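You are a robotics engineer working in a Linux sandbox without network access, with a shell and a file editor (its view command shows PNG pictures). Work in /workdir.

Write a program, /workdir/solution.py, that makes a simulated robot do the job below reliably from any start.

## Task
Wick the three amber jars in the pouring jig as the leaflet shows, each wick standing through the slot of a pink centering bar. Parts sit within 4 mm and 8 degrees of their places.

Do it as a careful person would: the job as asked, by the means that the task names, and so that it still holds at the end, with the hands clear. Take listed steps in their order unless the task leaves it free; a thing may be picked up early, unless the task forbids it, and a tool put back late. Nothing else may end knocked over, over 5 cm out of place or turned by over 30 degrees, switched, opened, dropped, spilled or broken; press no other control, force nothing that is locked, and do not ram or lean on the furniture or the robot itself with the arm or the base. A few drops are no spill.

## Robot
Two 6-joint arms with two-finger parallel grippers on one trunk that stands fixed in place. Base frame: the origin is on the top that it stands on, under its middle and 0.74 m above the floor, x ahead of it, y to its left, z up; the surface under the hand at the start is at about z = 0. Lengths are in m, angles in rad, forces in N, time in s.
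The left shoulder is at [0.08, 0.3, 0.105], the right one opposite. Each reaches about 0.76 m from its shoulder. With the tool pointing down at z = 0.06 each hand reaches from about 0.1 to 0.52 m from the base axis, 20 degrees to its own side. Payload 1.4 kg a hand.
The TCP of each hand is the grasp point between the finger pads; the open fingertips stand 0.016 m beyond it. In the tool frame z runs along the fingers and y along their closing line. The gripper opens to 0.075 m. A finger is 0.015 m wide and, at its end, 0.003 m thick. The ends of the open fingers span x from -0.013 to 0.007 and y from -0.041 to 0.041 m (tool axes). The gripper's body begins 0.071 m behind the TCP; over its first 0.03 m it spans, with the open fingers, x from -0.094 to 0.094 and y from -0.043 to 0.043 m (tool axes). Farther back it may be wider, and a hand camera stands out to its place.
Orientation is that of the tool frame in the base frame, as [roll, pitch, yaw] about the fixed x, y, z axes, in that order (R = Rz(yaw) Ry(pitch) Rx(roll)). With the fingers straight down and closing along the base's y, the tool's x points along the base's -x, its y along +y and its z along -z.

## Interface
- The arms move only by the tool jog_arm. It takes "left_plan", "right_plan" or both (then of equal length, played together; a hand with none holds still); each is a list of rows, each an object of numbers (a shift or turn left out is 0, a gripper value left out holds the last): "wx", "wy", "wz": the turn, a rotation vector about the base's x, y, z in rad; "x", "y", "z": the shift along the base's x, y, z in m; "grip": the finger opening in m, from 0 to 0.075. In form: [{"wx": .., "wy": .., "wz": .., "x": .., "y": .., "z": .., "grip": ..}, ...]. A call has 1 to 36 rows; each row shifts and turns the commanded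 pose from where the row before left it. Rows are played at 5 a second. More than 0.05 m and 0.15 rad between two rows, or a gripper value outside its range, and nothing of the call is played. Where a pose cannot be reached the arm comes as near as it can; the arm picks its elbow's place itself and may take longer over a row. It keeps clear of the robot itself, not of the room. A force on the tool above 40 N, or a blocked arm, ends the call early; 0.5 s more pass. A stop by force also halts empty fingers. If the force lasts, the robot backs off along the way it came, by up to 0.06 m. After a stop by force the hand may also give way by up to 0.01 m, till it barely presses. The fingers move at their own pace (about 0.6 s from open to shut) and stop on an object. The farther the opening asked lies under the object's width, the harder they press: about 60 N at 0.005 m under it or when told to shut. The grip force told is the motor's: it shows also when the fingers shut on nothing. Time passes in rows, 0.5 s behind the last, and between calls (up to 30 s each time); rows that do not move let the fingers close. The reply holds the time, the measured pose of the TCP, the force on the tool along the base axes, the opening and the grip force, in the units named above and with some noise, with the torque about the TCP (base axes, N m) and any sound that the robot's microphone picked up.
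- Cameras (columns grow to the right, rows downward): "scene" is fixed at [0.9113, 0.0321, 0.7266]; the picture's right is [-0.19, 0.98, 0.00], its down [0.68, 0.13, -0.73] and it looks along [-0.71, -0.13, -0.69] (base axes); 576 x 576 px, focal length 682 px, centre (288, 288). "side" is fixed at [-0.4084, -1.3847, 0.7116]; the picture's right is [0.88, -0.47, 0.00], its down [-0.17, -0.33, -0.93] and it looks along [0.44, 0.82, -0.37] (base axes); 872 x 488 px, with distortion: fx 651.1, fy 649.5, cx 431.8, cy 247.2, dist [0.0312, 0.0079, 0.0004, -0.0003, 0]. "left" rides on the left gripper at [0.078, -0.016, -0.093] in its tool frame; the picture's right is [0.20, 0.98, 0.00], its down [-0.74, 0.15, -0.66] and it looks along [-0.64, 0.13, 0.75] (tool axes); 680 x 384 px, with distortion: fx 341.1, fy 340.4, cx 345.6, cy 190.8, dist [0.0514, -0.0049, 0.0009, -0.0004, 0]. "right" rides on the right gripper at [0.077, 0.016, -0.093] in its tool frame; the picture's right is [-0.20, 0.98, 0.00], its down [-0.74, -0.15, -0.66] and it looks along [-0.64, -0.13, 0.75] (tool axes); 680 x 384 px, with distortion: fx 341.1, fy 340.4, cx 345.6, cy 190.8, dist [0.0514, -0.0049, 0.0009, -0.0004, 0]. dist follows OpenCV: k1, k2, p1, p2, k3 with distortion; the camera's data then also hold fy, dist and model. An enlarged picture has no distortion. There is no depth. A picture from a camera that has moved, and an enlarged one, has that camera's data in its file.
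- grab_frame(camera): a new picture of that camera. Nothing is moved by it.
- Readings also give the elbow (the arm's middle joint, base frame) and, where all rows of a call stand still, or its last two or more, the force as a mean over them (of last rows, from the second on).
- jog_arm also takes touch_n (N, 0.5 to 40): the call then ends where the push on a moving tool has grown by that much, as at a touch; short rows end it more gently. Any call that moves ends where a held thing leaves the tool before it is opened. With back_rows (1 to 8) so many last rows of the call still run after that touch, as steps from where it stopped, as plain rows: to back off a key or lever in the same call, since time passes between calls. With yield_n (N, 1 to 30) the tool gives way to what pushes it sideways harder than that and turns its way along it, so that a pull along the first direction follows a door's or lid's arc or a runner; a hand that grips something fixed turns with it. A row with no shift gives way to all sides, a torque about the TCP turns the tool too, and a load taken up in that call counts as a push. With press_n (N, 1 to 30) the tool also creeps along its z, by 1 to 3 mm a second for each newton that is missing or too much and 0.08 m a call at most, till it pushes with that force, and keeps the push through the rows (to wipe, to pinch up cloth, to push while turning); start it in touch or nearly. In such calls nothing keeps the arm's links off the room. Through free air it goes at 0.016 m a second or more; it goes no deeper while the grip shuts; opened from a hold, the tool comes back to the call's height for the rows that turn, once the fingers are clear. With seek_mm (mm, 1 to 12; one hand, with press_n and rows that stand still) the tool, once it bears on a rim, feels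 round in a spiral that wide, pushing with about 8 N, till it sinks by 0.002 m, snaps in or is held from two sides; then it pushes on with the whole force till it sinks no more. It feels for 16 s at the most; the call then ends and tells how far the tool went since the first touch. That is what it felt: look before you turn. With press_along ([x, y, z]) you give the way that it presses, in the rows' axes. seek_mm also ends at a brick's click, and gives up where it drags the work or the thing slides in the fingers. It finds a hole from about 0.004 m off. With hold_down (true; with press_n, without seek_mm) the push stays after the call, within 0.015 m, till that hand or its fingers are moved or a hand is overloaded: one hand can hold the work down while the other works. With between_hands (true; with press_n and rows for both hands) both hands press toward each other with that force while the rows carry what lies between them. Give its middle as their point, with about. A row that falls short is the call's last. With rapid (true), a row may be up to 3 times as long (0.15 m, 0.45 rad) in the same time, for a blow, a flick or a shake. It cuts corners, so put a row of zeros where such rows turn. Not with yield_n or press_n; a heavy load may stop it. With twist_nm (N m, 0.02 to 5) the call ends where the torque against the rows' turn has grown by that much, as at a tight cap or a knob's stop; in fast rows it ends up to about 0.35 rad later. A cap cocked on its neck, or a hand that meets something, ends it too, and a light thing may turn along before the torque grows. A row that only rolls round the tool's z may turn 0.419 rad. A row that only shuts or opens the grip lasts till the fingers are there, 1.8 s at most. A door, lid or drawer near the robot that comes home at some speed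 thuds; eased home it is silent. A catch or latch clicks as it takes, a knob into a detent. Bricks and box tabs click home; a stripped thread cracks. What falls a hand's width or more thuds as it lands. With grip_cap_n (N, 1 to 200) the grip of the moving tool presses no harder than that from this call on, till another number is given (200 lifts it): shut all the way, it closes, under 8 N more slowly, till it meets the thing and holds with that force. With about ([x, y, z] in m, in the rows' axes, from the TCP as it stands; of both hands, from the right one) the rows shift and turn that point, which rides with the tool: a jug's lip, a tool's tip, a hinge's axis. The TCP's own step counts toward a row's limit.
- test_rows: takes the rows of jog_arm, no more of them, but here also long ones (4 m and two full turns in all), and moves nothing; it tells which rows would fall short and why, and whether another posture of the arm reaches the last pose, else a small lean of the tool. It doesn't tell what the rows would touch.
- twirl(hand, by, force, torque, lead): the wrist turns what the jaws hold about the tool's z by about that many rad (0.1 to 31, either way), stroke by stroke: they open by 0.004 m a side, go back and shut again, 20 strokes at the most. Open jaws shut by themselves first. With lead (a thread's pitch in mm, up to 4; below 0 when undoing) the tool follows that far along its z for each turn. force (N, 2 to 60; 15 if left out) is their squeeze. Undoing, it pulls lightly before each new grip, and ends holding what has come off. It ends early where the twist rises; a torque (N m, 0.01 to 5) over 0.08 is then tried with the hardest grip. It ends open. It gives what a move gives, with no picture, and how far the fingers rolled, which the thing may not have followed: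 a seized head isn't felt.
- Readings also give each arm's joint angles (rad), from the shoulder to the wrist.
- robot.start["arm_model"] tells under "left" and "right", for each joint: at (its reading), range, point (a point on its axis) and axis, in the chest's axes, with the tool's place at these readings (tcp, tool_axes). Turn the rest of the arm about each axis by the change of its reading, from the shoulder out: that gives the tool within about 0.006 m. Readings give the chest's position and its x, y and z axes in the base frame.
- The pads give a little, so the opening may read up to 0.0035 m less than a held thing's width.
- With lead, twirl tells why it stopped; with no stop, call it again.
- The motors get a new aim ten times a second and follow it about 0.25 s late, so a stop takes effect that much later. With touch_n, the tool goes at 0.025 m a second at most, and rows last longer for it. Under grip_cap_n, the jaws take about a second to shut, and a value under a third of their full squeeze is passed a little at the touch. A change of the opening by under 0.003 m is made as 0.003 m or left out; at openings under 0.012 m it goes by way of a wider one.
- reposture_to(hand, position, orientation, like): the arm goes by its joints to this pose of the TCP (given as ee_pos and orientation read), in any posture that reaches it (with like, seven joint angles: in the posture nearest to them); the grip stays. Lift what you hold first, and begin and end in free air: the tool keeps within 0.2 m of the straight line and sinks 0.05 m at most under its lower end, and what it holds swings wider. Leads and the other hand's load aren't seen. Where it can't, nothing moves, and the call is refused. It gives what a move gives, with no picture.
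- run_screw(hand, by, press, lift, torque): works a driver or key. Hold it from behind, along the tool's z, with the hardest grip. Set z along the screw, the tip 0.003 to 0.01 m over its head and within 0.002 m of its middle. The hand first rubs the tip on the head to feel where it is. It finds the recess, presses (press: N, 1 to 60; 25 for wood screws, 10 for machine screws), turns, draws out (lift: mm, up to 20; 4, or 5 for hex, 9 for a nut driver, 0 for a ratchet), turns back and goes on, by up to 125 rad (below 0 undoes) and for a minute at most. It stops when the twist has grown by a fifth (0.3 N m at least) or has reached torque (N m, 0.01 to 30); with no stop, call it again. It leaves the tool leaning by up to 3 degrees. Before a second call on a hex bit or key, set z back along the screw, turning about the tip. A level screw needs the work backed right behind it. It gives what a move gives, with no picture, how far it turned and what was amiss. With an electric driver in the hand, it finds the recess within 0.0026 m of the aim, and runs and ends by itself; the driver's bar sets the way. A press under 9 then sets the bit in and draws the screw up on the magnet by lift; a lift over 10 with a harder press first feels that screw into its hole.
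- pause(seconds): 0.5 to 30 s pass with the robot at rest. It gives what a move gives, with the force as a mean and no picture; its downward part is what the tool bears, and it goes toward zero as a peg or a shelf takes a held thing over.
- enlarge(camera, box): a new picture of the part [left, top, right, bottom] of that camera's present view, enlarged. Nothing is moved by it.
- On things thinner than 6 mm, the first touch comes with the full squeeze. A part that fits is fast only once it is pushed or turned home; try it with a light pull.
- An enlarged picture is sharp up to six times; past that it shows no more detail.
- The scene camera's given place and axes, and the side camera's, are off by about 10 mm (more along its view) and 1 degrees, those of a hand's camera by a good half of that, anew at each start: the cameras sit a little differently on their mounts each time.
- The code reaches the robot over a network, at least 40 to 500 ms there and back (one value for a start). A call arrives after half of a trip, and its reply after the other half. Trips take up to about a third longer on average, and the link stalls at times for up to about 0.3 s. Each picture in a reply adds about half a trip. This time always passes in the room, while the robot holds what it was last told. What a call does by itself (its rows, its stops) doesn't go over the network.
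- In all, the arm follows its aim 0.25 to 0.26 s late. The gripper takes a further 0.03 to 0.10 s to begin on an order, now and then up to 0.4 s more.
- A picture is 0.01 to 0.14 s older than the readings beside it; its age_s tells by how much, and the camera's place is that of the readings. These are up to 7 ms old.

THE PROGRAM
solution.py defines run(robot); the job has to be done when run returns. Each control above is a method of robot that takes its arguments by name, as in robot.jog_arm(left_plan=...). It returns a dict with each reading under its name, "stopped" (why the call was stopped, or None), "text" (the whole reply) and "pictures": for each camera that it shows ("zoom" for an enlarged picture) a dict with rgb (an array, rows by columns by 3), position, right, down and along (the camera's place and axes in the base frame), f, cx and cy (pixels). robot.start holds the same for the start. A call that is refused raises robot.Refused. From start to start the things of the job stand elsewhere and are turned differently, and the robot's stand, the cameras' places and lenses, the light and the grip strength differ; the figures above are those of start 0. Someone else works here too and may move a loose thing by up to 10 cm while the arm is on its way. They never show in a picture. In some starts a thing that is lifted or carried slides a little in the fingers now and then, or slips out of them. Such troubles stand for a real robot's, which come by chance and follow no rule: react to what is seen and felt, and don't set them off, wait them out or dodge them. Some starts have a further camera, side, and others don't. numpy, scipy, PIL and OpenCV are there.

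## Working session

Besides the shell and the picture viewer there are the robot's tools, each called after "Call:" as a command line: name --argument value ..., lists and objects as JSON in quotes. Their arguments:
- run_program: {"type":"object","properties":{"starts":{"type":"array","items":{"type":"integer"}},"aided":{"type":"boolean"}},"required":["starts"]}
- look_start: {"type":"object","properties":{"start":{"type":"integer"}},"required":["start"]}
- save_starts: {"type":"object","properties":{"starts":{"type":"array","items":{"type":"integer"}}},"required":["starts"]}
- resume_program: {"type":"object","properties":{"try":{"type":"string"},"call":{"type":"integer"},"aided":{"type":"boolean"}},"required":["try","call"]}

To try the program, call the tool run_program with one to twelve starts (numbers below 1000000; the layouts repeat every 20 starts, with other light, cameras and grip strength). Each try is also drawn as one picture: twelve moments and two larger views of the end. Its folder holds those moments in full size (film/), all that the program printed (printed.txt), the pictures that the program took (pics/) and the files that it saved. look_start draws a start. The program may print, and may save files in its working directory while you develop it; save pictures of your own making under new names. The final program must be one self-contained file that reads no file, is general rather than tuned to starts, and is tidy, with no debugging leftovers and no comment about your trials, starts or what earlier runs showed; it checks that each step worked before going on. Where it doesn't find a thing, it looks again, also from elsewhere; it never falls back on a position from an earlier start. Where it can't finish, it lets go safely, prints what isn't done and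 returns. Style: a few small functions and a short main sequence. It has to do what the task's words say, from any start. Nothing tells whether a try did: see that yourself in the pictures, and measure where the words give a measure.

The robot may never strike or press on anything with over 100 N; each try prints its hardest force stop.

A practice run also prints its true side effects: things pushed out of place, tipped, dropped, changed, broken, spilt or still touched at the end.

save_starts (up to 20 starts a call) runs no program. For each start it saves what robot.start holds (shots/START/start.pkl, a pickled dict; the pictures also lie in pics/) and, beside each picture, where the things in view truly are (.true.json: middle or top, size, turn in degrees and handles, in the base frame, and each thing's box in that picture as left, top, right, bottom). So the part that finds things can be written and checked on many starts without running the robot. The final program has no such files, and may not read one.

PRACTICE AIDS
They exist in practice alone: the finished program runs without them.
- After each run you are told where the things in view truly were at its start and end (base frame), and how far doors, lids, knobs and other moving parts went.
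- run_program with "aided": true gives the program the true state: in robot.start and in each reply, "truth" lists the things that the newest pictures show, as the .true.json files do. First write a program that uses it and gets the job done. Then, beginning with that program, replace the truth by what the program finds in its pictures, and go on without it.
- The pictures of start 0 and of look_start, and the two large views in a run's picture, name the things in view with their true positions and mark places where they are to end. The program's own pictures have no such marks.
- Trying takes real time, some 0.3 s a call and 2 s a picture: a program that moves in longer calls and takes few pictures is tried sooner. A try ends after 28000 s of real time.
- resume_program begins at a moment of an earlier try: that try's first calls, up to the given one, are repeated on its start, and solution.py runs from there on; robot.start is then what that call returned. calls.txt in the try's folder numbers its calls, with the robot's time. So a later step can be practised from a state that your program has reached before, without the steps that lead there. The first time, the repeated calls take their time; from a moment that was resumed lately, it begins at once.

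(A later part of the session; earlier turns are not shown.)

```bash
cd /workdir; cat src/d_chain.py src/f_kinds.py src/g_finding.py
```

```text
# ---------------------------------------------------------------- kinematics

JOINTS = [0, 1, 3, 4, 5, 6]
ERROR_SIZES = np.r_[[2.5 * DEG] * 6,                          # joint zeros
                    0.02, 0.02, 0.008, [1 * DEG] * 3,         # the arm's foot
                    [0.7 * DEG] * 6,                          # sag per N m
                    [0.7 * MM] * 3, [0.2 * DEG] * 3,          # the tool
                    [0.5 * MM] * 3, [0.12 * DEG] * 3]         # the rest, which holds near one posture only


def tool_down(heading, pitch=0.0):
    """Fingers down, the camera looking along the heading, the tips swung ahead by the pitch."""
    return rot(heading * Z) @ rot(-pitch * Y) @ np.diag([-1.0, 1, -1])


class Chain:
    """An arm's kinematics, with errors (joint zeros, base, tool, sag) that are learnt from its camera."""

    def __init__(self, start, side):
        model, chest = start['arm_model'][side], np.array(start['chest position'])
        self.at, self.limits = np.array(model['at'])[JOINTS], np.array(model['range'])[JOINTS]
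        self.points, self.axes = np.array(model['point'])[JOINTS] + chest, unit(np.array(model['axis'])[JOINTS])
        self.tool = pose(model['tcp'] + chest, Rotation.from_matrix(np.array(model['tool_axes']).T).as_matrix())
        self.errors, self.cov = np.zeros(30), np.diag(ERROR_SIZES ** 2)

    def frames(self, q, base=np.eye(4)):
        """Tool poses, joint points and joint axes for rows of joint angles."""
        T, points, axes = np.tile(base, (len(q), 1, 1)), [], []
        for angle, point, axis in zip((q - self.at).T, self.points, self.axes):
            points.append(T[:, :3, :3] @ point + T[:, :3, 3])
            axes.append(T[:, :3, :3] @ axis)
            step = np.tile(np.eye(4), (len(q), 1, 1))
            step[:, :3, :3] = Rotation.from_rotvec(np.outer(angle, axis)).as_matrix()
            step[:, :3, 3] = point - step[:, :3, :3] @ point
            T = T @ step
        return T @ self.tool, np.stack(points, 1), np.stack(axes, 1)

    def true_frames(self, q, errors=None):
        """The same with the errors applied."""
        zeros, base, sag, tool, rest = (self.errors if errors is None else errors).reshape(5, 6)
        T, points, axes = self.frames(q + zeros)
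        lever = (T @ [-0.03, 0, -0.12, 1])[:, None, :3] - points
        load = np.sum(np.cross(lever, -12 * Z) * axes, -1)
        foot = pose(self.points[0])
        T, points, axes = self.frames(q + zeros + sag * load, foot @ from_twist(base) @ inv(foot))
        return T @ from_twist(tool + rest), points, axes

    def solve(self, poses, frames=None, near=None):
        """Joint angles for tool poses, and how far they stay from their limits (below 0: out of reach)."""
        poses, frames = np.reshape(poses, (-1, 4, 4)), frames or self.true_frames
        wrist = (poses @ [-0.04, 0, -0.17, 1])[:, :2] - self.points[0, :2]
        bearing = np.arctan2(wrist[:, 1], wrist[:, 0])
        roll = (np.arctan2(-poses[:, 0, 1], poses[:, 1, 1]) - bearing + np.pi) % (2 * np.pi) - np.pi
        q = np.tile(self.at if near is None else near, (len(poses), 1))
        if near is None:
            q[:, 0], q[:, 5] = bearing * self.axes[0, 2], roll * np.sign(self.axes[5, 2])
        for _ in range(25):
            T, points, axes = frames(q)
            turn = Rotation.from_matrix(poses[:, :3, :3] @ T[:, :3, :3].transpose(0, 2, 1)).as_rotvec()
            miss = np.c_[poses[:, :3, 3] - T[:, :3, 3], 0.3 * turn]
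            if np.abs(miss).max() < 1e-5:
                break
            J = np.concatenate([np.cross(axes, T[:, None, :3, 3] - points), 0.3 * axes], -1)
            step = np.linalg.solve(J @ J.transpose(0, 2, 1) + 1e-5 * np.eye(6), J @ miss[..., None])[..., 0]
            q = q + step * 0.5 / np.maximum(np.abs(step).max(1, keepdims=True), 0.5)
        margin = np.minimum(q - self.limits[:, 0], self.limits[:, 1] - q).min(1)
        return q, np.where(np.abs(miss).max(1) < 2e-4, margin, -1)

    def predict(self, q):
        """The true tool pose, its covariance, and its slopes by the errors."""
        T = self.true_frames(q[None])[0][0]
        slopes = np.transpose([to_twist(inv(T) @ self.true_frames(q[None], self.errors + step)[0][0]) / 1e-4
                               for step in 1e-4 * np.eye(30)])
        return T, slopes @ self.cov @ slopes.T + spread(0.15, 0.04), slopes

    def learn(self, q, hand):
        """Kalman step from a hand that was fitted to pictures with predict() as its prior."""
        T, cov, slopes = self.predict(q)
        gain = self.cov @ slopes.T @ inv(cov)
        change = gain @ to_twist(inv(T) @ hand.T)
        self.cov = self.cov - gain @ (cov - hand.doubt) @ gain.T
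        self.cov += np.diag((0.002 * ERROR_SIZES) ** 2) + np.diag((0.03 * change) ** 2)
        self.errors = self.errors + change

    def forget(self, turned):
        """Lets the posture-bound errors fade as the joints turn."""
        keep = np.r_[np.ones(24), np.full(6, np.exp(-turned / 0.6))]
        self.errors = self.errors * keep
        self.cov = self.cov * np.outer(keep, keep) + np.diag((1 - keep ** 2) * ERROR_SIZES ** 2)


# ---------------------------------------------------------------- the parts

def probes(inner, outer):
    """Points that should (+1) and should not (-1) show a thing's colour, its origin first."""
    return np.array([(*p, 1) for p in [(0, 0, 0), *inner]] + [(*p, -1) for p in outer]) * (MM, MM, MM, 1)


def turned(degrees):
    return pose(R=rot(np.array(degrees) * DEG))


Take = namedtuple('Take', 'cost T gap')


class Grasp:
    """The tool's pose in a part's frame, from where the fingertips touch it (mm), turned and then pitched.

    The fingers may come in askew by one of the slack angles: shutting, they turn the part square.
    Set down on the board, the grasp's frame is turned by `down`; from there the part settles by itself.
    """

    def __init__(self, touch, pitch, width, cost, turn=(0, 0, 0), slack=((0, 0, 0),), down=(0, 0, 0)):
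        frame = pose(np.array(touch) * MM) @ turned(turn)
        tool = pose(R=tool_down(0, pitch * DEG)) @ pose(-TIPS)
        self.T, self.down, self.width = frame @ tool, (turned(down) @ inv(frame))[:3, :3], width * MM
        self.takes = [Take(cost + (norm(skew) / 10) ** 2 + tight, frame @ turned(skew) @ tool,
                           min(OPEN, (width + spare + 0.3 * norm(skew)) * MM))
                      for skew in slack for tight, spare in ((0, 18), (1.5, 9))]


class Kind:
    """One sort of part: how it looks, rests, is gripped and goes into its place.

    seat: its height over the board when in place. entry: how far above that it first meets the work.
    `grasps` take it to its place; `helpers` only serve to set it down in a handier way.
    """

    def __init__(self, name, shape, probes, rests, turns, seat, entry, grasps, helpers):
        self.name, self.shape, self.probes = name, shape, probes
        self.rests = [turned(turn)[:3, :3] for turn in rests]
        self.turns = [turned(360 * i / turns * Z) for i in range(turns)]
        self.ups = [rest[2] @ turn[:3, :3] for rest in self.rests for turn in self.turns] + [-Z]
        self.seat, self.entry, self.grasps, self.helpers = seat * MM, entry * MM, grasps, helpers

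    def settled(self, R):
        """The nearest way of resting on a level surface."""
        up = max(self.ups, key=lambda up: up @ R[2])
        return R @ rot(unit(np.cross(up, R[2])) * np.arccos(min(1, up @ R[2])))

    def stands(self, grasp):
        """Whether it ends upright when set down from this grasp."""
        return self.settled(grasp.down)[2, 2] > 0.5

    def resting(self, R, spot, ground):
        """The pose in which it meets the ground, let down over a spot."""
        points = self.shape.cloud @ R.T + spot * (X + Y)
        return pose((*spot[:2], np.max(ground(points) - points[:, 2])), R)


ROLLS, TWISTS = box(range(-21, 22, 7), (0,), (0,)), box((0,), (0,), (-14, 0, 14))
SKEWS = box(range(-35, 36, 7), (0,), (-20, 0, 20))
JARS = Kind(
    'jar', JAR, probes(ring(23, -24, 6) + ring(23, 24, 6), ring(42, 0, 6)),
    rests=[(0, 0, 0), (0, 90, 0)], turns=24, seat=36, entry=16,
    grasps=[Grasp((0, 0, 4), pitch, 56, abs(pitch - 10) / 30) for pitch in (0, 10, 20, 30, 45)],
    helpers=[Grasp((0, 0, 0), pitch, 56, 1 + abs(lean) / 12, down=(0, lean, 0)) for pitch, lean in
             ((45, 0), (55, 0), (-45, 0), (-55, -8), (105, 90), (-75, -90), (135, 90), (-135, -90))]
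    + [Grasp((0, -side * 12, 0), 0, 60, 10, (side * 90, 0, 0), down=(0, -15, 0)) for side in (1, -1)])
WICKS = Kind(
    'wick', WICK, probes(box((0,), (0,), (-32, -20, -10, 10, 20, 32, 42)),
                         ring(16, 10, 4) + 2 * box((0,), (0,), (-62, 62))),
    rests=[(0, 0, 0), (0, 96, 0), (93, 0, 0)], turns=2, seat=57, entry=56,
    grasps=[Grasp((0, 0, 29), pitch, 1.8, abs(pitch - 12) / 15, (0, 0, 90)) for pitch in (10, 15, 20, 25, 35, 45, 55)],
    helpers=[Grasp((0, 0, 0), pitch, width, 1, (0, 0, turn), TWISTS)
             for width, turn in ((12.7, 0), (1.8, 90)) for pitch in (60, -56)]
    + [Grasp((np.sign(pitch) * deep, 0, -18), pitch, width, 8, (0, 0, turn), TWISTS, (0, np.sign(pitch) * 95, 0))
       for deep, width, turn in ((3, 12.7, 0), (0, 1.8, 90)) for pitch in (110, -80)])
BARS = Kind(
    'bar', BAR, probes(box((-33, -17, 17, 33), (-8, 8), (2,)),
                       box((-25, 25), (-24, 24), (0,)) + box((-50, 50), (0,), (0,))),
    rests=[(0, 0, 0), (90, 0, 0), (180, 0, 0)], turns=2, seat=69, entry=42,
    grasps=[Grasp((0, 0, z), pitch, 24, abs(pitch - 10) / 30 + max(z, 0), slack=ROLLS)
            for pitch in (-10, 0, 10, 20) for z in (-1.5, 1.5)],
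    helpers=[Grasp((x, 0, 1), pitch, 24, 2 + abs(x) / 10, slack=SKEWS) for x in (0, 25, -25) for pitch in (0, 20, 38)]
    + [Grasp((x, side * 3, z), pitch, width, abs(pitch) / 30 + abs(x) / 10,
             (-side * 90, 0, 0), SKEWS, (-side * 52, 0, 0))
       for x, z, width, pitches in ((0, 0, 16, (-15, 0, 15, 30, 42)), (-22, 0, 16, (-15, 0, 15, 30, 42)),
                                    (21, 0, 16, (-10, 0, 10)), (32, 2.5, 11, (-10, 0, 10)))
       for pitch in pitches for side in (1, -1)]
    + [Grasp((x, 0, 1), pitch, 24, 2, (180, 0, 0), ROLLS, (0, lean, 0))
       for x, pitch, lean in ((27, -36, -106), (-27, 40, 106))]
    + [Grasp((x, 0, 2), pitch, 24, 10, (180, 0, 0), SKEWS) for x in (0, 25, -25) for pitch in (0, 30)])
KINDS = JARS, WICKS, BARS


class Thing(Body):
    """A jar, wick or bar.

    level: it rests on one flat surface. sure: its top is known. pushed: it has to be set into its place again.
    """

    def __init__(self, kind, T, level):
        super().__init__(T, kind.shape)
        self.kind, self.level, self.sure, self.pushed = kind, level, kind is not JARS, False
        self.grasp, self.seatings = None, 0
        self.loosen(5)

    @property
    def upright(self):
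        return self.T[2, 2] > 0.75

    def loosen(self, mm):
        """Expects it to rest within about so many millimetres of where it was.

        A jar's turn about its axis does not show, a wick's only faintly.
        """
        T = pose(self.T[:3, 3], self.kind.settled(self.T[:3, :3])) if self.level else self.T
        hidden = self.kind is JARS and (abs(T[2, 2]) > 0.5 or not self.level) or self.kind is WICKS and mm < 2
        spin = 0.1 if hidden else 3 * mm
        if self.level:
            cov = reframed(spread((mm, mm, 0.7), (0.7, 0.7, spin)), pose(R=T[:3, :3].T))
        else:
            cov = spread(mm, (2 * mm, 2 * mm, spin))
        self.parent = None
        self.expect(T, cov)

    def stay(self, mm):
        """Expects it on its seat and turned as before, but slid by about so many millimetres."""
        T = pose((*self.T[:2, 3], BOARD_TOP + self.kind.seat), self.kind.settled(self.T[:3, :3]))
        self.expect(T, spread((mm, mm, 0.3), (0.3, 0.3, 0.1)))

    def grip(self, arm, local, mm):
        """Expects it between the pads: slid a little, swung if held off its middle, canted if they stand too wide."""
        cant = 2.5 * mm if arm.gap > self.grasp.width - 0.15 * MM else 0.6
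        swing = mm * max(1.2, norm(arm.hand.T[:2, :3] @ (local[:3, 3] - TIPS)) / 0.008)
        self.parent, self.level = arm.hand, False
        self.expect(local, reframed(spread((mm, 0.3, mm), (cant, swing, 0.6)), inv(local) @ pose(TIPS / 2)))


# ---------------------------------------------------------------- finding things

SPOTS = np.array([(x, y, 0) for x in np.arange(0.06, 0.58, 0.005) for y in np.arange(-0.5, 0.5, 0.005)])
FAINT, CLEAR = 0.28, 0.35
HEADINGS = [rot(angle * DEG * Z) for angle in range(0, 360, 12)]


def votes(colour, points, views, others, alike=()):
    """How well the points have the colour, as a mean over the views that see them before nothing of like colour."""
    total, count = np.zeros(len(points)), np.zeros(len(points))
    for view in views:
        seen, eye = np.flatnonzero(view.sees(points, others)), view.T[:3, 3]
        for body in alike:
            seen = seen[np.isinf(first_hit(eye, unit(points[seen] - eye), body, 2 * MM))]
        if len(seen):
            pixels, depth = view.project(points[seen])
            reach = 0.002 * view.focal[0] / np.median(depth)
            rgb, pixels = view.patch(pixels, 3 * reach + 4)
            fit = cv2.dilate(colour_map(rgb, colour), np.ones((2 * round(reach) + 1,) * 2))
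            total[seen] += cv2.GaussianBlur(fit, (0, 0), reach / 2)[tuple(pixels.round().astype(int).T[::-1])]
            count[seen] += 1
    return total / (count + 0.3)


def guesses(colour, probes, middles, rest, views, others, count):
    """The likeliest poses by colour alone. A probe is a point and +1 or -1: whether it should have the colour."""
    alike = [body for body in others if {body.shape.colour, colour} <= {'amber', 'wick'}]
    middles = middles[votes(colour, middles + rest @ probes[0, :3], views, others, alike) > 0.2]
    points = middles[:, None, None] + np.array([probes[:, :3] @ (turn @ rest).T for turn in HEADINGS])
    cells, which = np.unique((points.reshape(-1, 3) / 0.002).round().astype(int) @ [1 << 24, 1 << 12, 1],
                             return_index=True, return_inverse=True)[1:]
    fits = votes(colour, points.reshape(-1, 3)[cells], views, others, alike)[which].reshape(points.shape[:3])
    scores, found = fits ** (2 - probes[:, 3]) @ probes[:, 3] / np.sum(probes[:, 3] > 0), []
    while len(found) < count and scores.max(initial=0) > 0.2:
        i, k = np.unravel_index(scores.argmax(), scores.shape)
        found.append((scores[i, k], pose(middles[i], HEADINGS[k] @ rest)))
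        scores[norm(middles - middles[i], axis=1) < 0.025] = 0
    return found


def find_jig(view):
    """How well the jig agrees with this one view, and its pose by that view."""
    spots = probes(box((44, -44, 128, -128), (0, 34, -34), (0,)) + box(POCKETS, (36, -36), (0,)),
                   box(range(-120, 121, 60), (65, -65), (-11,)) + box((155, -155), (25, -25), (-11,)))
    best = 0, None
    for _, T in guesses('wood', spots, SPOTS[::3] + JIG_TOP * Z, np.eye(3), [view], [], 4):
        foot = pose((BOARD_TOP - JIG_TOP) * Z, rot(np.pi * (T[0, 1] < 0) * Z))
        jig = Body(T @ foot, JIG, spread(np.array([8, 8, 15]), 3.5))
        search(jig, [(view, jig)], [], [10, 7, 5, 3, 2])
        jig.prior = jig.local
        refine([jig], [(view, jig), (view, Body(np.eye(4), BOARD, parent=jig))], [jig], [6, 3, 2, 1])
        score, share = agreement([(view, jig)], [])
        best = max(best, (score * min(1, 1.5 * share), jig.T), key=lambda entry: entry[0])
    return best


def best_views(thing, views, others, count=4):
    """The views that show most of the thing, largest."""
    points = apply(thing.T, thing.shape.cloud)
    worth = [view.sees(points, others, thing).mean() ** 2 * np.sqrt(view.focal[0] / view.project(points)[1].mean())
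             for view in views]
    return [views[i] for i in np.argsort(worth)[::-1][:count] if worth[i] > 0.15 * max(worth) + 1]


def fit_loosely(thing, views, others):
    """Fits a thing that may be some millimetres off; returns how well it then agrees."""
    pairs = [(view, thing) for view in best_views(thing, views, others)]
    search(thing, pairs, others, [5, 4, 3, 2, 1.5])
    thing.loosen(3)
    refine([thing], pairs, others, [3, 2, 1.5])
    return agreement(pairs, others, 3)[0]


def verdict(thing, pairs, others):
    """How well a thing agrees, with the faint edges of glass made up for; neither faint nor clear if it is hidden."""
    score, share = agreement(pairs, others)
    return np.interp(share, (0.01, 0.04), ((FAINT + CLEAR) / 2, score * (1.4 if thing.kind is JARS else 1)))


def absent(thing, views, others):
    """Whether some view looks at where the thing was, and none shows its colour there."""
    points = apply(thing.T, thing.kind.probes[thing.kind.probes[:, 3] > 0, :3])
    others = [other for other in others if other is not thing]
    views = [view for view in views if view.sees(points, others).mean() > 0.8]
    return max((votes(thing.shape.colour, points, [view], others).mean() for view in views), default=1) < 0.15


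def candidates(cell, kind, T):
    """What a hint may stand for: colour does not tell every heading, nor whether it leans on the board's edge."""
    angles = (0, 180) if abs(T[2, 2]) < 0.5 else range(0, 180, 30) if kind is WICKS else (0,)
    around = np.array(ring(0.02 + np.abs(kind.shape.cloud[:, :2]).max(), 0))
    heights = cell.ground(T[:3, 3] + around)
    downhill = unit((heights.max() - heights) @ around)
    for R in (rot(angle * DEG * Z) @ T[:3, :3] for angle in angles):
        for height in np.unique(heights[heights < JIG_TOP] if heights.min() < JIG_TOP else heights):
            yield Thing(kind, kind.resting(R, T[:3, 3], lambda points: height), True)
        for tilt in (11, 22) if np.ptp(heights) and kind is not WICKS else ():
            yield Thing(kind, kind.resting(rot(np.cross(Z, downhill) * tilt * DEG) @ R, T[:3, 3], cell.ground), False)


def plausibility(cell, thing):
    """Favours things that stand upright and level, and that neither float nor sink in."""
    points = apply(thing.T, thing.shape.cloud)
    off = points[:, 2].min() - cell.ground(thing.T[None, :3, 3] if thing.level else points).min()
    return 0.03 * thing.level - 0.05 * (not thing.upright) - 25 * max(0, abs(off) - 0.002)


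def identify(cell, kind, hints, views):
    """The thing that fits best near the hinted poses, after its score."""
    return max(((fit_loosely(thing, views, cell.solids()) + plausibility(cell, thing), thing)
                for T in hints for thing in candidates(cell, kind, T)), key=lambda entry: entry[0])


def find_in_places(cell, kind, views):
    """Adds the things of a kind that stand in their places and are not known yet."""
    for place in cell.places(kind):
        lacking = [other for other in KINDS if all(thing.kind is not other for thing in cell.at(place))]
        if len(cell.all(kind)) < 3 and lacking[:1] == [kind]:
            thing = Thing(kind, place, True)
            if fit_loosely(thing, views, cell.solids()) > CLEAR:
                cell.things.append(thing)


def find(cell, kind, views, spots):
    """Adds the loose things of a kind that the views show at the spots and that are not known yet."""
    free = lambda T: all(other.shape.distance(apply(inv(other.T), T[:3, 3])) > 0.004 for other in cell.things)
    missing, ground, hints, found = 3 - len(cell.all(kind)), cell.ground(spots), [], []
    for rest, height in itertools.product(kind.rests, np.unique(ground)) if missing else []:
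        middles = spots[ground == height] + (height - (kind.shape.cloud @ rest[2]).min()) * Z
        hints += guesses(kind.shape.colour, kind.probes, middles, rest, views, cell.solids(), 5)
    hints.sort(key=lambda hint: -hint[0])
    for _ in range(missing + 3):
        hints = [hint for hint in hints if free(hint[1])]
        if not hints or sum(worth > 1.8 * hints[0][0] for worth, _ in found) >= missing:
            break
        near = [norm((T - hints[0][1])[:2, 3]) < 0.025 for _, T in hints]
        poses = {round(T[2, 2], 1): T for (vote, T), here in zip(hints[::-1], near[::-1])
                 if here and vote > 0.7 * hints[0][0]}
        score, thing = identify(cell, kind, poses.values(), views)
        thing.sure |= thing.upright and not cell.doubted
        if score + 0.5 * max(0, hints[0][0] - 0.6) > FAINT and free(thing.T):
            cell.things.append(thing)
            found.append((score * hints[0][0] * (3 if thing.upright else 2) * 0.7 ** cell.doubts(thing), thing))
        hints = [hint for hint, here in zip(hints, near) if not here]
    for _, thing in sorted(found, key=lambda entry: -entry[0])[missing:]:
        cell.things.remove(thing)


def find_all(cell, views, spots):
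    for kind in KINDS:
        find_in_places(cell, kind, views)
        find(cell, kind, views, spots)
```

```bash
cd /workdir; cat src/h_cell.py src/i_planning.py
```

```text
# ---------------------------------------------------------------- the workplace

def zoom_box(lens, T, points):
    """A box round the points in the picture of a camera at this pose; None if they are out of it."""
    local = apply(inv(T), points)
    flat = local[:, :2] / np.maximum(local[:, 2:], 1e-3)
    flat = flat * (1 + lens.get('dist', [0])[0] * np.minimum(np.sum(flat ** 2, 1, keepdims=True), 2))
    pixels, size = flat * lens['f'] + (lens['cx'], lens['cy']), np.array(lens['rgb'].shape[1::-1])
    middle = (pixels.min(0) + pixels.max(0)) / 2
    half = size / 2 * np.clip(np.max((np.ptp(pixels, axis=0) + 16) / size), 1 / 5, 1)
    if np.all((middle > 0) & (middle < size)):
        middle = np.clip(middle, half, size - half)
        return [round(edge) for edge in np.r_[middle - half, middle + half]]


class Cell:
    """The robot, and what it knows of the things before it. The jig fixes the frame."""

    def __init__(self, robot):
        self.robot, self.jig, self.surveys = robot, None, 0
        self.things, self.ghosts, self.doubted, self.shunned, self.spared = [], [], [], [], [-X]
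        self.arms = [Arm(self, side, robot.start) for side in ('left', 'right')]
        self.cameras, self.greys, self.aim = list(self.arms), defaultdict(list), np.eye(4)
        self.lens = robot.start['pictures']['scene']
        self.scene = Body(camera_pose(self.lens), cov=spread(12, 1))
        self.trunk = Body(np.eye(4), TRUNK)
        self.fixed, self.leaflet = [self.trunk], []

    def all(self, kind):
        return [thing for thing in self.things if thing.kind is kind]

    def solids(self):
        return self.fixed + self.things

    def ground(self, points):
        """The height of the table, the board or the jig at these points."""
        return np.max([np.where(body.shape.distance(apply(inv(body.T), points * (X + Y) + (top - MM) * Z)) < 0, top, 0)
                       for body, top in ((self.board, BOARD_TOP), (self.jig, JIG_TOP))], 0)

    def places(self, kind):
        return [self.jig.T @ pose((x * MM, 0, kind.seat)) for x in POCKETS]

    def at(self, place):
        """The things that stand in or over the same pocket."""
        return [thing for thing in self.things if thing.parent is None and norm((thing.T - place)[:2, 3]) < 0.02]

    def over(self, place):
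        """The things that reach over the pocket with any part."""
        return [thing for thing in self.things
                if norm((apply(thing.T, thing.shape.cloud) - place[:3, 3])[:, :2], axis=1).min() < 0.03]

    def forget(self, thing):
        """Gives up a thing that may not be where it was thought to be; the hands avoid it till the next search."""
        self.things.remove(thing)
        self.ghosts += [] if thing.parent else [thing]
        self.doubted.append(thing.T[:3, 3])

    def doubts(self, thing):
        """How often a thing was given up at this spot."""
        return sum(norm((spot - thing.T[:3, 3])[:2]) < 0.015 for spot in self.doubted)

    def robot_parts(self, arms):
        return [part for arm in arms for part in arm.parts(arm.hand, arm.gap) + arm.links(arm.q) + [arm.shoulder]]

    def obstacles(self, arm, but):
        """All that the arm's hand must keep clear of, but for the things named."""
        robot = self.robot_parts([other for other in self.arms if other is not arm]) + [arm.shoulder]
        return [body for body in self.solids() + self.ghosts + self.leaflet if body not in but] + robot

    def view(self, arm=None, focus=None):
        """A new picture from an arm's camera or the scene's; with a focus, enlarged round those points if they show."""
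        name, lens, parent, mount = (arm.side, arm.lens, arm.hand, arm.mount) if arm else \
            ('scene', self.lens, self.scene, np.eye(4))
        blockers = self.robot_parts([other for other in self.arms if other is not arm])
        blockers += arm.parts(arm.hand, arm.gap)[:3] if arm else []
        if focus is None:
            picture = self.robot.grab_frame(camera=name)['pictures'][name]
        else:
            box = zoom_box(lens, parent.T @ mount, focus)
            if not box or View(lens, mount, parent, blockers).sees(focus, self.leaflet).mean() < 0.2:
                return None
            picture = self.robot.enlarge(camera=name, box=box)['pictures']['zoom']
        return self.balanced(View(picture, mount, parent, blockers), self.greys[name])

    def balanced(self, view, greys):
        """Takes the colour cast out of a view, by how the grey board looks to its camera."""
        if self.jig and len(greys) < 9:
            points = apply(self.jig.T, np.array(box(range(-220, 221, 20), range(70, 190, 15), (0,))) * MM)
            columns, rows = view.project(points[view.sees(points, self.solids())])[0].astype(int).T
            greys += [np.median(view.image[rows, columns], 0) + 1] if len(rows) > 60 else []
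        if greys:
            grey = np.median(greys, 0)
            view.white = 255 * np.clip(grey / grey.max(), 0.75, 1)
        return view

    def calibrate(self, arm):
        """Finds where the arm's camera sits, from the fingers in its pictures."""
        mount, pairs = Body(arm.mount, cov=spread(np.array([4.5, 4.5, 9]), 0.4)), []
        for gap in (0.03, OPEN):
            arm.grip(gap)
            view = View(self.robot.grab_frame(camera=arm.side)['pictures'][arm.side], np.eye(4), mount)
            pairs += [(view, finger) for finger in arm.parts(None, arm.gap)[:2]]
        search(mount, pairs, [], [5, 4, 3, 2, 1.5, 1, 1])
        refine([mount], pairs, [], [2, 1, 1])
        arm.mount = mount.T

    def anchor(self, view):
        """Looks for the jig in a view. The first to show it fixes the frame; the scene camera is set right by it."""
        score, T = find_jig(view)
        if score < 0.42:
            return False
        first = not self.jig
        if first:
            self.jig = Body(pose((*T[:2, 3], BOARD_TOP), rot(np.arctan2(T[1, 0], T[0, 0]) * Z)), JIG)
            self.board, self.leaflet = Body(self.jig.T, BOARD), [Body(self.jig.T, LEAFLET)]
            self.fixed += [self.jig, self.board]
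        if view.parent is self.scene:
            self.scene.local = self.jig.T @ inv(T) @ self.scene.T
            self.scene.prior = self.scene.prior if first else self.scene.local
            refine([self.scene], [(view, self.jig), (view, self.board)], self.solids(), [2, 1])
            self.scene.expect(self.scene.T, self.scene.doubt + spread(0.2, 0.02))
            self.cameras.append(None)
        return True

    def overview(self):
        """The scene camera's view in a list, which is empty while that camera cannot be set right."""
        view = self.view()
        return [view] if None in self.cameras or self.anchor(view) else []

    def fix(self, arm, view, q):
        """Corrects the arm by the jig and the board in a view taken at these joint angles; tells whether they showed.

        While the arm may still be far off, only a fit of the pockets' rims is believed.
        """
        hand, pairs, known = view.parent, [(view, self.jig), (view, self.board)], arm.fixes >= 3
        hand.expect(*arm.chain.predict(q)[:2])
        best = 0.2, hand.prior, None
        for spans in ([], [5, 3, 2], [12, 9, 7, 5, 3, 2], [20, 16, 12, 9, 7, 5, 3, 2]):
            hand.local = hand.prior
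            search(hand, pairs[:1], self.solids(), spans)
            refine([hand], pairs, self.solids(), [5, 3, 2, 1])
            rims, share = agreement(pairs[:1], self.solids(), outlines=False)
            score = max(rims - 0.1, known and agreement(pairs[:1], self.solids())[0])
            if score > best[0] + 0.02 and share > 0.15 and hand.surprise() < 40:
                best = score, hand.local, hand.doubt
            if best[0] > 0.45 or known and len(spans) > 3:
                break
        _, hand.local, hand.doubt = best
        if hand.doubt is None:
            return False
        arm.chain.learn(q, hand)
        arm.fixes += 1
        arm.renew()
        return True

    def station(self, arm):
        """Where an idle arm waits, its camera looking at the jig from a little before its line."""
        return arm.lookout(self.jig.T[0, 3] + 0.15, arm.sign * self.jig.T[1, 3] + 0.28, -80, 35, 0.17)

    def outlooks(self, arm):
        """Poses from which the arm's camera sees the jig and the table round it; others at each survey."""
        x, y, swing = self.jig.T[0, 3], arm.sign * self.jig.T[1, 3], (0, 1, -1)[self.surveys % 3]
        return [arm.lookout(x - 0.06, y + 0.05, -15 + 25 * swing, 0, 0.18),
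                arm.lookout(x + 0.15, y + 0.1, -125, 5 - 15 * swing, 0.18),
                arm.lookout(0.21 + 0.03 * swing, 0.15, 25 + 20 * swing, 0),
                arm.lookout(0.22 - 0.04 * swing, 0.43, -90, 0), self.station(arm)]

    def start(self):
        """Raises the arms, calibrates their cameras and finds the jig."""
        first = View(self.lens, np.eye(4), self.scene, self.robot_parts(self.arms))
        for arm in self.arms:
            arm.travel(arm.lookout(0.24, 0.24, -80, 15, 0.21), 0.2)
        for arm in self.arms:
            self.calibrate(arm)
        found = self.anchor(self.view()) or self.anchor(first)
        for x, y, heading in ((0.3, 0.42, -60), (0.15, 0.5, 20), (0.2, 0.17, -30)):
            if not found:
                for arm in self.arms:
                    arm.travel(arm.lookout(x, y, heading, 10, 0.21), 0.2)
                found = any(self.anchor(self.view(arm)) for arm in (None, *self.arms))
        if not found:
            raise Trouble('the jig is not to be seen')

    def survey(self):
        """Looks over the table with every camera."""
        views, unfixed = [], []
        for arm in self.arms:
            for T in self.outlooks(arm):
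                arm.travel(arm.reachable(T), 0.17)
                views.append(self.view(arm))
                if not self.fix(arm, views[-1], arm.q):
                    unfixed.append((arm, views[-1], arm.q))
        for arm, view, q in unfixed:
            self.fix(arm, view, q)
        self.trunk.local = pose(np.mean([arm.chain.errors[6:9] for arm in self.arms], 0) * (X + Y))
        self.surveys += 1
        if min(arm.fixes for arm in self.arms) < 2:
            raise Trouble('a hand camera does not make out the jig')
        return views + self.overview()

    def park(self, arm):
        """Sends the arm to its station, unless it is there; returns the views that this gave."""
        if norm((arm.hand.T - self.station(arm))[:3, 3]) < 0.02:
            return []
        arm.travel(self.station(arm), 0.15)
        arm.grip(OPEN)
        return [self.refresh(arm)]

    def make_way(self, arm, poses):
        """Parks the other arm, or turns it aside if the hand would come near its station over these poses."""
        other, = set(self.arms) - {arm}
        station, aside = self.station(other), other.lookout(0.33, 0.5, -55, 35, 0.17)
        parked = other.parts(Body(station), OPEN) + other.links(other.chain.solve(station)[0][0])
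        if min(arm.room(shifted(T, rise * Z), OPEN, parked) for T in poses for rise in (0.03, 0.08, 0.13)) > 0.025:
            self.park(other)
        elif norm((other.hand.T - aside)[:3, 3]) > 0.02:
            other.travel(aside, 0.15)

    def refresh(self, arm):
        """Checks the arm's pose against the jig; returns the view."""
        view = self.view(arm)
        self.fix(arm, view, arm.q)
        view.parent = arm.hand
        return view

    def zooms(self, focus):
        """Enlarged views of the points from each camera that has them in sight."""
        return [view for view in (self.view(camera, focus) for camera in self.cameras) if view]

    def close_views(self, things):
        return self.zooms(np.vstack([apply(thing.T, 1.35 * thing.shape.cloud) for thing in things]))

    def look(self, arm, things):
        """Fits the cameras and the things to close pictures; returns how well each thing agrees with them."""
        views = self.close_views(things)
        own = {thing: [(view, thing) for view in views] for thing in things}
        for thing in things:
            seek(thing, own[thing], self.solids(), 8)
        eyes = [other.hand for other in self.arms] + [self.scene]
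        pairs = list(itertools.product(views, things + [self.jig, self.board]))
        refine(eyes + things, pairs, self.solids(), [3, 2, 1.5, 1])
        scores = [verdict(thing, own[thing], self.solids()) for thing in things]
        if min(scores) > CLEAR:
            arm.chain.learn(arm.q, arm.hand)
        self.scene.local = self.scene.prior
        for other in self.arms:
            other.renew()
        return scores


# ---------------------------------------------------------------- planning

BACK, HOVER, RELEASE, GRAZE = 0.045, 0.009, 0.011, -0.002
Move = namedtuple('Move', 'cost arm thing grasp take goal entry')
NO_MOVE = Move(np.inf, *[None] * 6)


def backed(T, distance=BACK):
    """The tool's pose drawn back along the fingers."""
    return T @ pose(-distance * Z)


def least_room(cell, arm, ways, gap, obstacles):
    """The hand's clearance at its poses and well above them. The leaflet's shape is ample, so it counts for less."""
    room = min(arm.room(shifted(ways[1], 0.07 * Z), gap, obstacles + cell.leaflet) - 0.004,
               *(arm.room(T, gap, obstacles) for T in ways))
    leaflet = min(arm.room(T, gap, cell.leaflet) for T in ways)
    return min(room, max(leaflet, leaflet / 6))


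def easiest(cell, arm, takes, rise, but):
    """Of tool poses the one that the arm takes best, also drawn back and raised: its cost and index.

    At a high cost the hand may graze something, as a fingertip does that slides over the board's edge.
    """
    costs, poses, gaps = map(np.array, zip(*takes))
    ways = np.array([poses, poses @ backed(np.eye(4)), pose(rise * Z) @ poses])
    q, margin = arm.chain.solve(ways)
    margin, reach = margin.reshape(3, -1).min(0), norm(poses[:, :2, 3] - arm.shoulder.T[:2, 3], axis=1)
    costs = costs + 0.15 * q[:len(poses), 5] ** 2 + 3 * reach ** 2 + np.maximum(0, 2 - margin / (6 * DEG)) ** 2
    for failed in cell.shunned:
        costs += 5 * np.all(np.abs(ways - failed) < (0.2, 0.2, 0.2, 0.012), axis=(2, 3)).any(0)
    best, obstacles = (np.inf, 0), cell.obstacles(arm, but + cell.leaflet)
    for i in np.argsort(costs):
        if margin[i] > 2 * DEG and costs[i] < best[0] and arm.room(poses[i], gaps[i], []) > 0:
            room = least_room(cell, arm, ways[:, i], gaps[i], obstacles + arm.links(q[i])[:1])
            cost = costs[i] + max(0, 2 - room / 0.006) ** 2 + 10 * max(0, 1 - room / MM)
            if room > GRAZE and cost < best[0] and arm.may_go(poses[i], 0):
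                best = min(best, (cost + 6 * (not arm.may_go(poses[i], 0.004)), i))
    return best


def taking(cell, arm, thing, grasp, place):
    """The easiest way to take the thing by this grasp where it lies so, in the thing's frame."""
    takes = [Take(cost, turn @ T, gap) for turn in thing.kind.turns if (place @ turn @ grasp.T)[2, 2] < -0.25
             for cost, T, gap in grasp.takes]
    if not takes:
        return Take(np.inf, None, None)
    cost, i = easiest(cell, arm, [take._replace(T=place @ take.T) for take in takes], 0.02, [thing, *cell.at(place)])
    return takes[i]._replace(cost=cost)


def leaving(cell, arm, grasp, goals, entry, but):
    """The cost of bringing a part to the easiest of the goals (each after its own cost), and that goal."""
    takes = [Take(cost, goal @ grasp.T, grasp.width + RELEASE) for cost, goal in goals]
    cost, i = easiest(cell, arm, takes, entry + HOVER, but)
    return cost, goals[i][1]


def direct_moves(cell, kind, things, places):
    """For each thing and each place the easiest move between them."""
    table = [[NO_MOVE for _ in places] for _ in things]
    for arm, grasp in itertools.product(cell.arms, kind.grasps):
        takes = [taking(cell, arm, thing, grasp, thing.T) for thing in things]
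        goals = [leaving(cell, arm, grasp, [(0, place @ turn) for turn in kind.turns], kind.entry, cell.at(place))
                 for place in places]
        for (row, thing, take), (k, (cost, goal)) in itertools.product(zip(table, things, takes), enumerate(goals)):
            if take.cost + cost < row[k].cost:
                row[k] = Move(take.cost + cost, arm, thing, grasp, take, goal, kind.entry)
    return table


def righting(cell, thing, place):
    """What it would cost to stand the thing upright from this pose."""
    grasps = [grasp for grasp in thing.kind.helpers if thing.kind.stands(grasp)]
    return min(20, *(taking(cell, arm, thing, grasp, place).cost for arm in cell.arms for grasp in grasps))


def free_spots(cell, thing, radius):
    """Spots on the board before the jig with room for this radius, each after a cost for what lies near."""
    spots = apply(cell.jig.T, np.array(box(range(-200, 201, 50), (105, 150), (0,))) * MM)
    others = np.vstack([apply(other.T, other.shape.cloud) for other in cell.things if other is not thing] + cell.spared)
    rooms = norm(spots[:, None, :2] - others[:, :2], axis=2).min(1) - radius
    roomy = [i for i in np.argsort(-rooms) if rooms[i] >= min(0.012, rooms.max())]
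    return [(max(0, 3 - rooms[i] / 0.012) ** 2, spots[i]) for i in roomy]


def setting_down(cell, arm, thing, grasp):
    """The cost of setting the thing on a free spot, and the pose to leave it in."""
    standing = thing.kind.stands(grasp)
    goals = [(cost, thing.kind.resting(R @ grasp.down, spot, cell.ground))
             for cost, spot in free_spots(cell, thing, norm(thing.shape.cloud @ grasp.down[:2].T, axis=1).max())
             for R in HEADINGS[::2 if standing else 4]]
    if not standing:
        goals = [(cost + righting(cell, thing, goal), goal) for cost, goal in goals[:64] if goal[0, 2] < 0.3]
    return leaving(cell, arm, grasp, goals, 0, [thing])


def relay(cell, thing):
    """A move that sets the thing on a free spot, where it is easier to take."""
    best = NO_MOVE
    for grasp, arm in itertools.product(thing.kind.grasps + thing.kind.helpers, cell.arms):
        take = taking(cell, arm, thing, grasp, thing.T)
        if take.cost < best.cost:
            cost, goal = setting_down(cell, arm, thing, grasp)
            if take.cost + cost < best.cost:
                best = Move(take.cost + cost, arm, thing, grasp, take, goal, 0)
    return best


def cheapest(moves):
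    return min(moves, key=lambda move: move.cost, default=NO_MOVE)


def next_move(cell, kind, things, places):
    """The next move toward filling the places with the things; what lies in a place's way goes first."""
    for place in places:
        blocking = [thing for other in KINDS[KINDS.index(kind):] for thing in cell.over(place) if thing.kind is other]
        if blocking:
            if len(blocking) > 1 or blocking[0].kind is not kind:
                return relay(cell, blocking[-1])
            things, places = blocking, [place]
            break
    table = direct_moves(cell, kind, things, places)
    pairings = [[row[k] for row, k in zip(table, order)] for order in itertools.permutations(range(len(places)))]
    move = cheapest(min(pairings, key=lambda moves: sum(min(move.cost, 30) for move in moves)))
    if move.cost < 20:
        return move
    return cheapest([move._replace(cost=move.cost - 15)] + [relay(cell, thing) for thing in things])


def clearing(cell, kind, things, places):
    """A move that takes a loose neighbour out of the room that the hand needs for one of the things."""
    known = cell.things
    loose = [other for other in known if other not in things and cell.ground(other.T[None, :3, 3]) < JIG_TOP]
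    cell.things = [thing for thing in known if thing not in loose]
    cost, arm, thing, _, take, _, _ = next_move(cell, kind, things, places)
    cell.things = known
    if np.isinf(cost):
        return NO_MOVE
    hand = [part for T in (take.T, backed(take.T)) for part in arm.parts(Body(thing.T @ T), take.gap)]
    points = np.vstack([apply(part.T, part.shape.cloud) for part in hand])
    cell.spared = [points[points[:, 2] < 0.12]]
    near = [other for other in loose if clearance(hand, [other]) < min(0.008, clearance(hand, []))]
    move = cheapest(relay(cell, other) for other in near)
    cell.spared = [-X]
    return move._replace(cost=cost + 10) if np.isfinite(move.cost) else move


def plan(cell, kind, things, places):
    """The next move. Where there is none, the things are given up, so that they are looked for anew."""
    if not things:
        raise Trouble(f'a {kind.name} is not to be seen')
    move = next_move(cell, kind, things, places)
    if move.cost > 25:
        move = cheapest([move, clearing(cell, kind, things, places)])
    if np.isinf(move.cost):
        for thing in things:
            cell.forget(thing)
        raise Trouble(f'no {kind.name} can be taken where it lies')
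    return move
```

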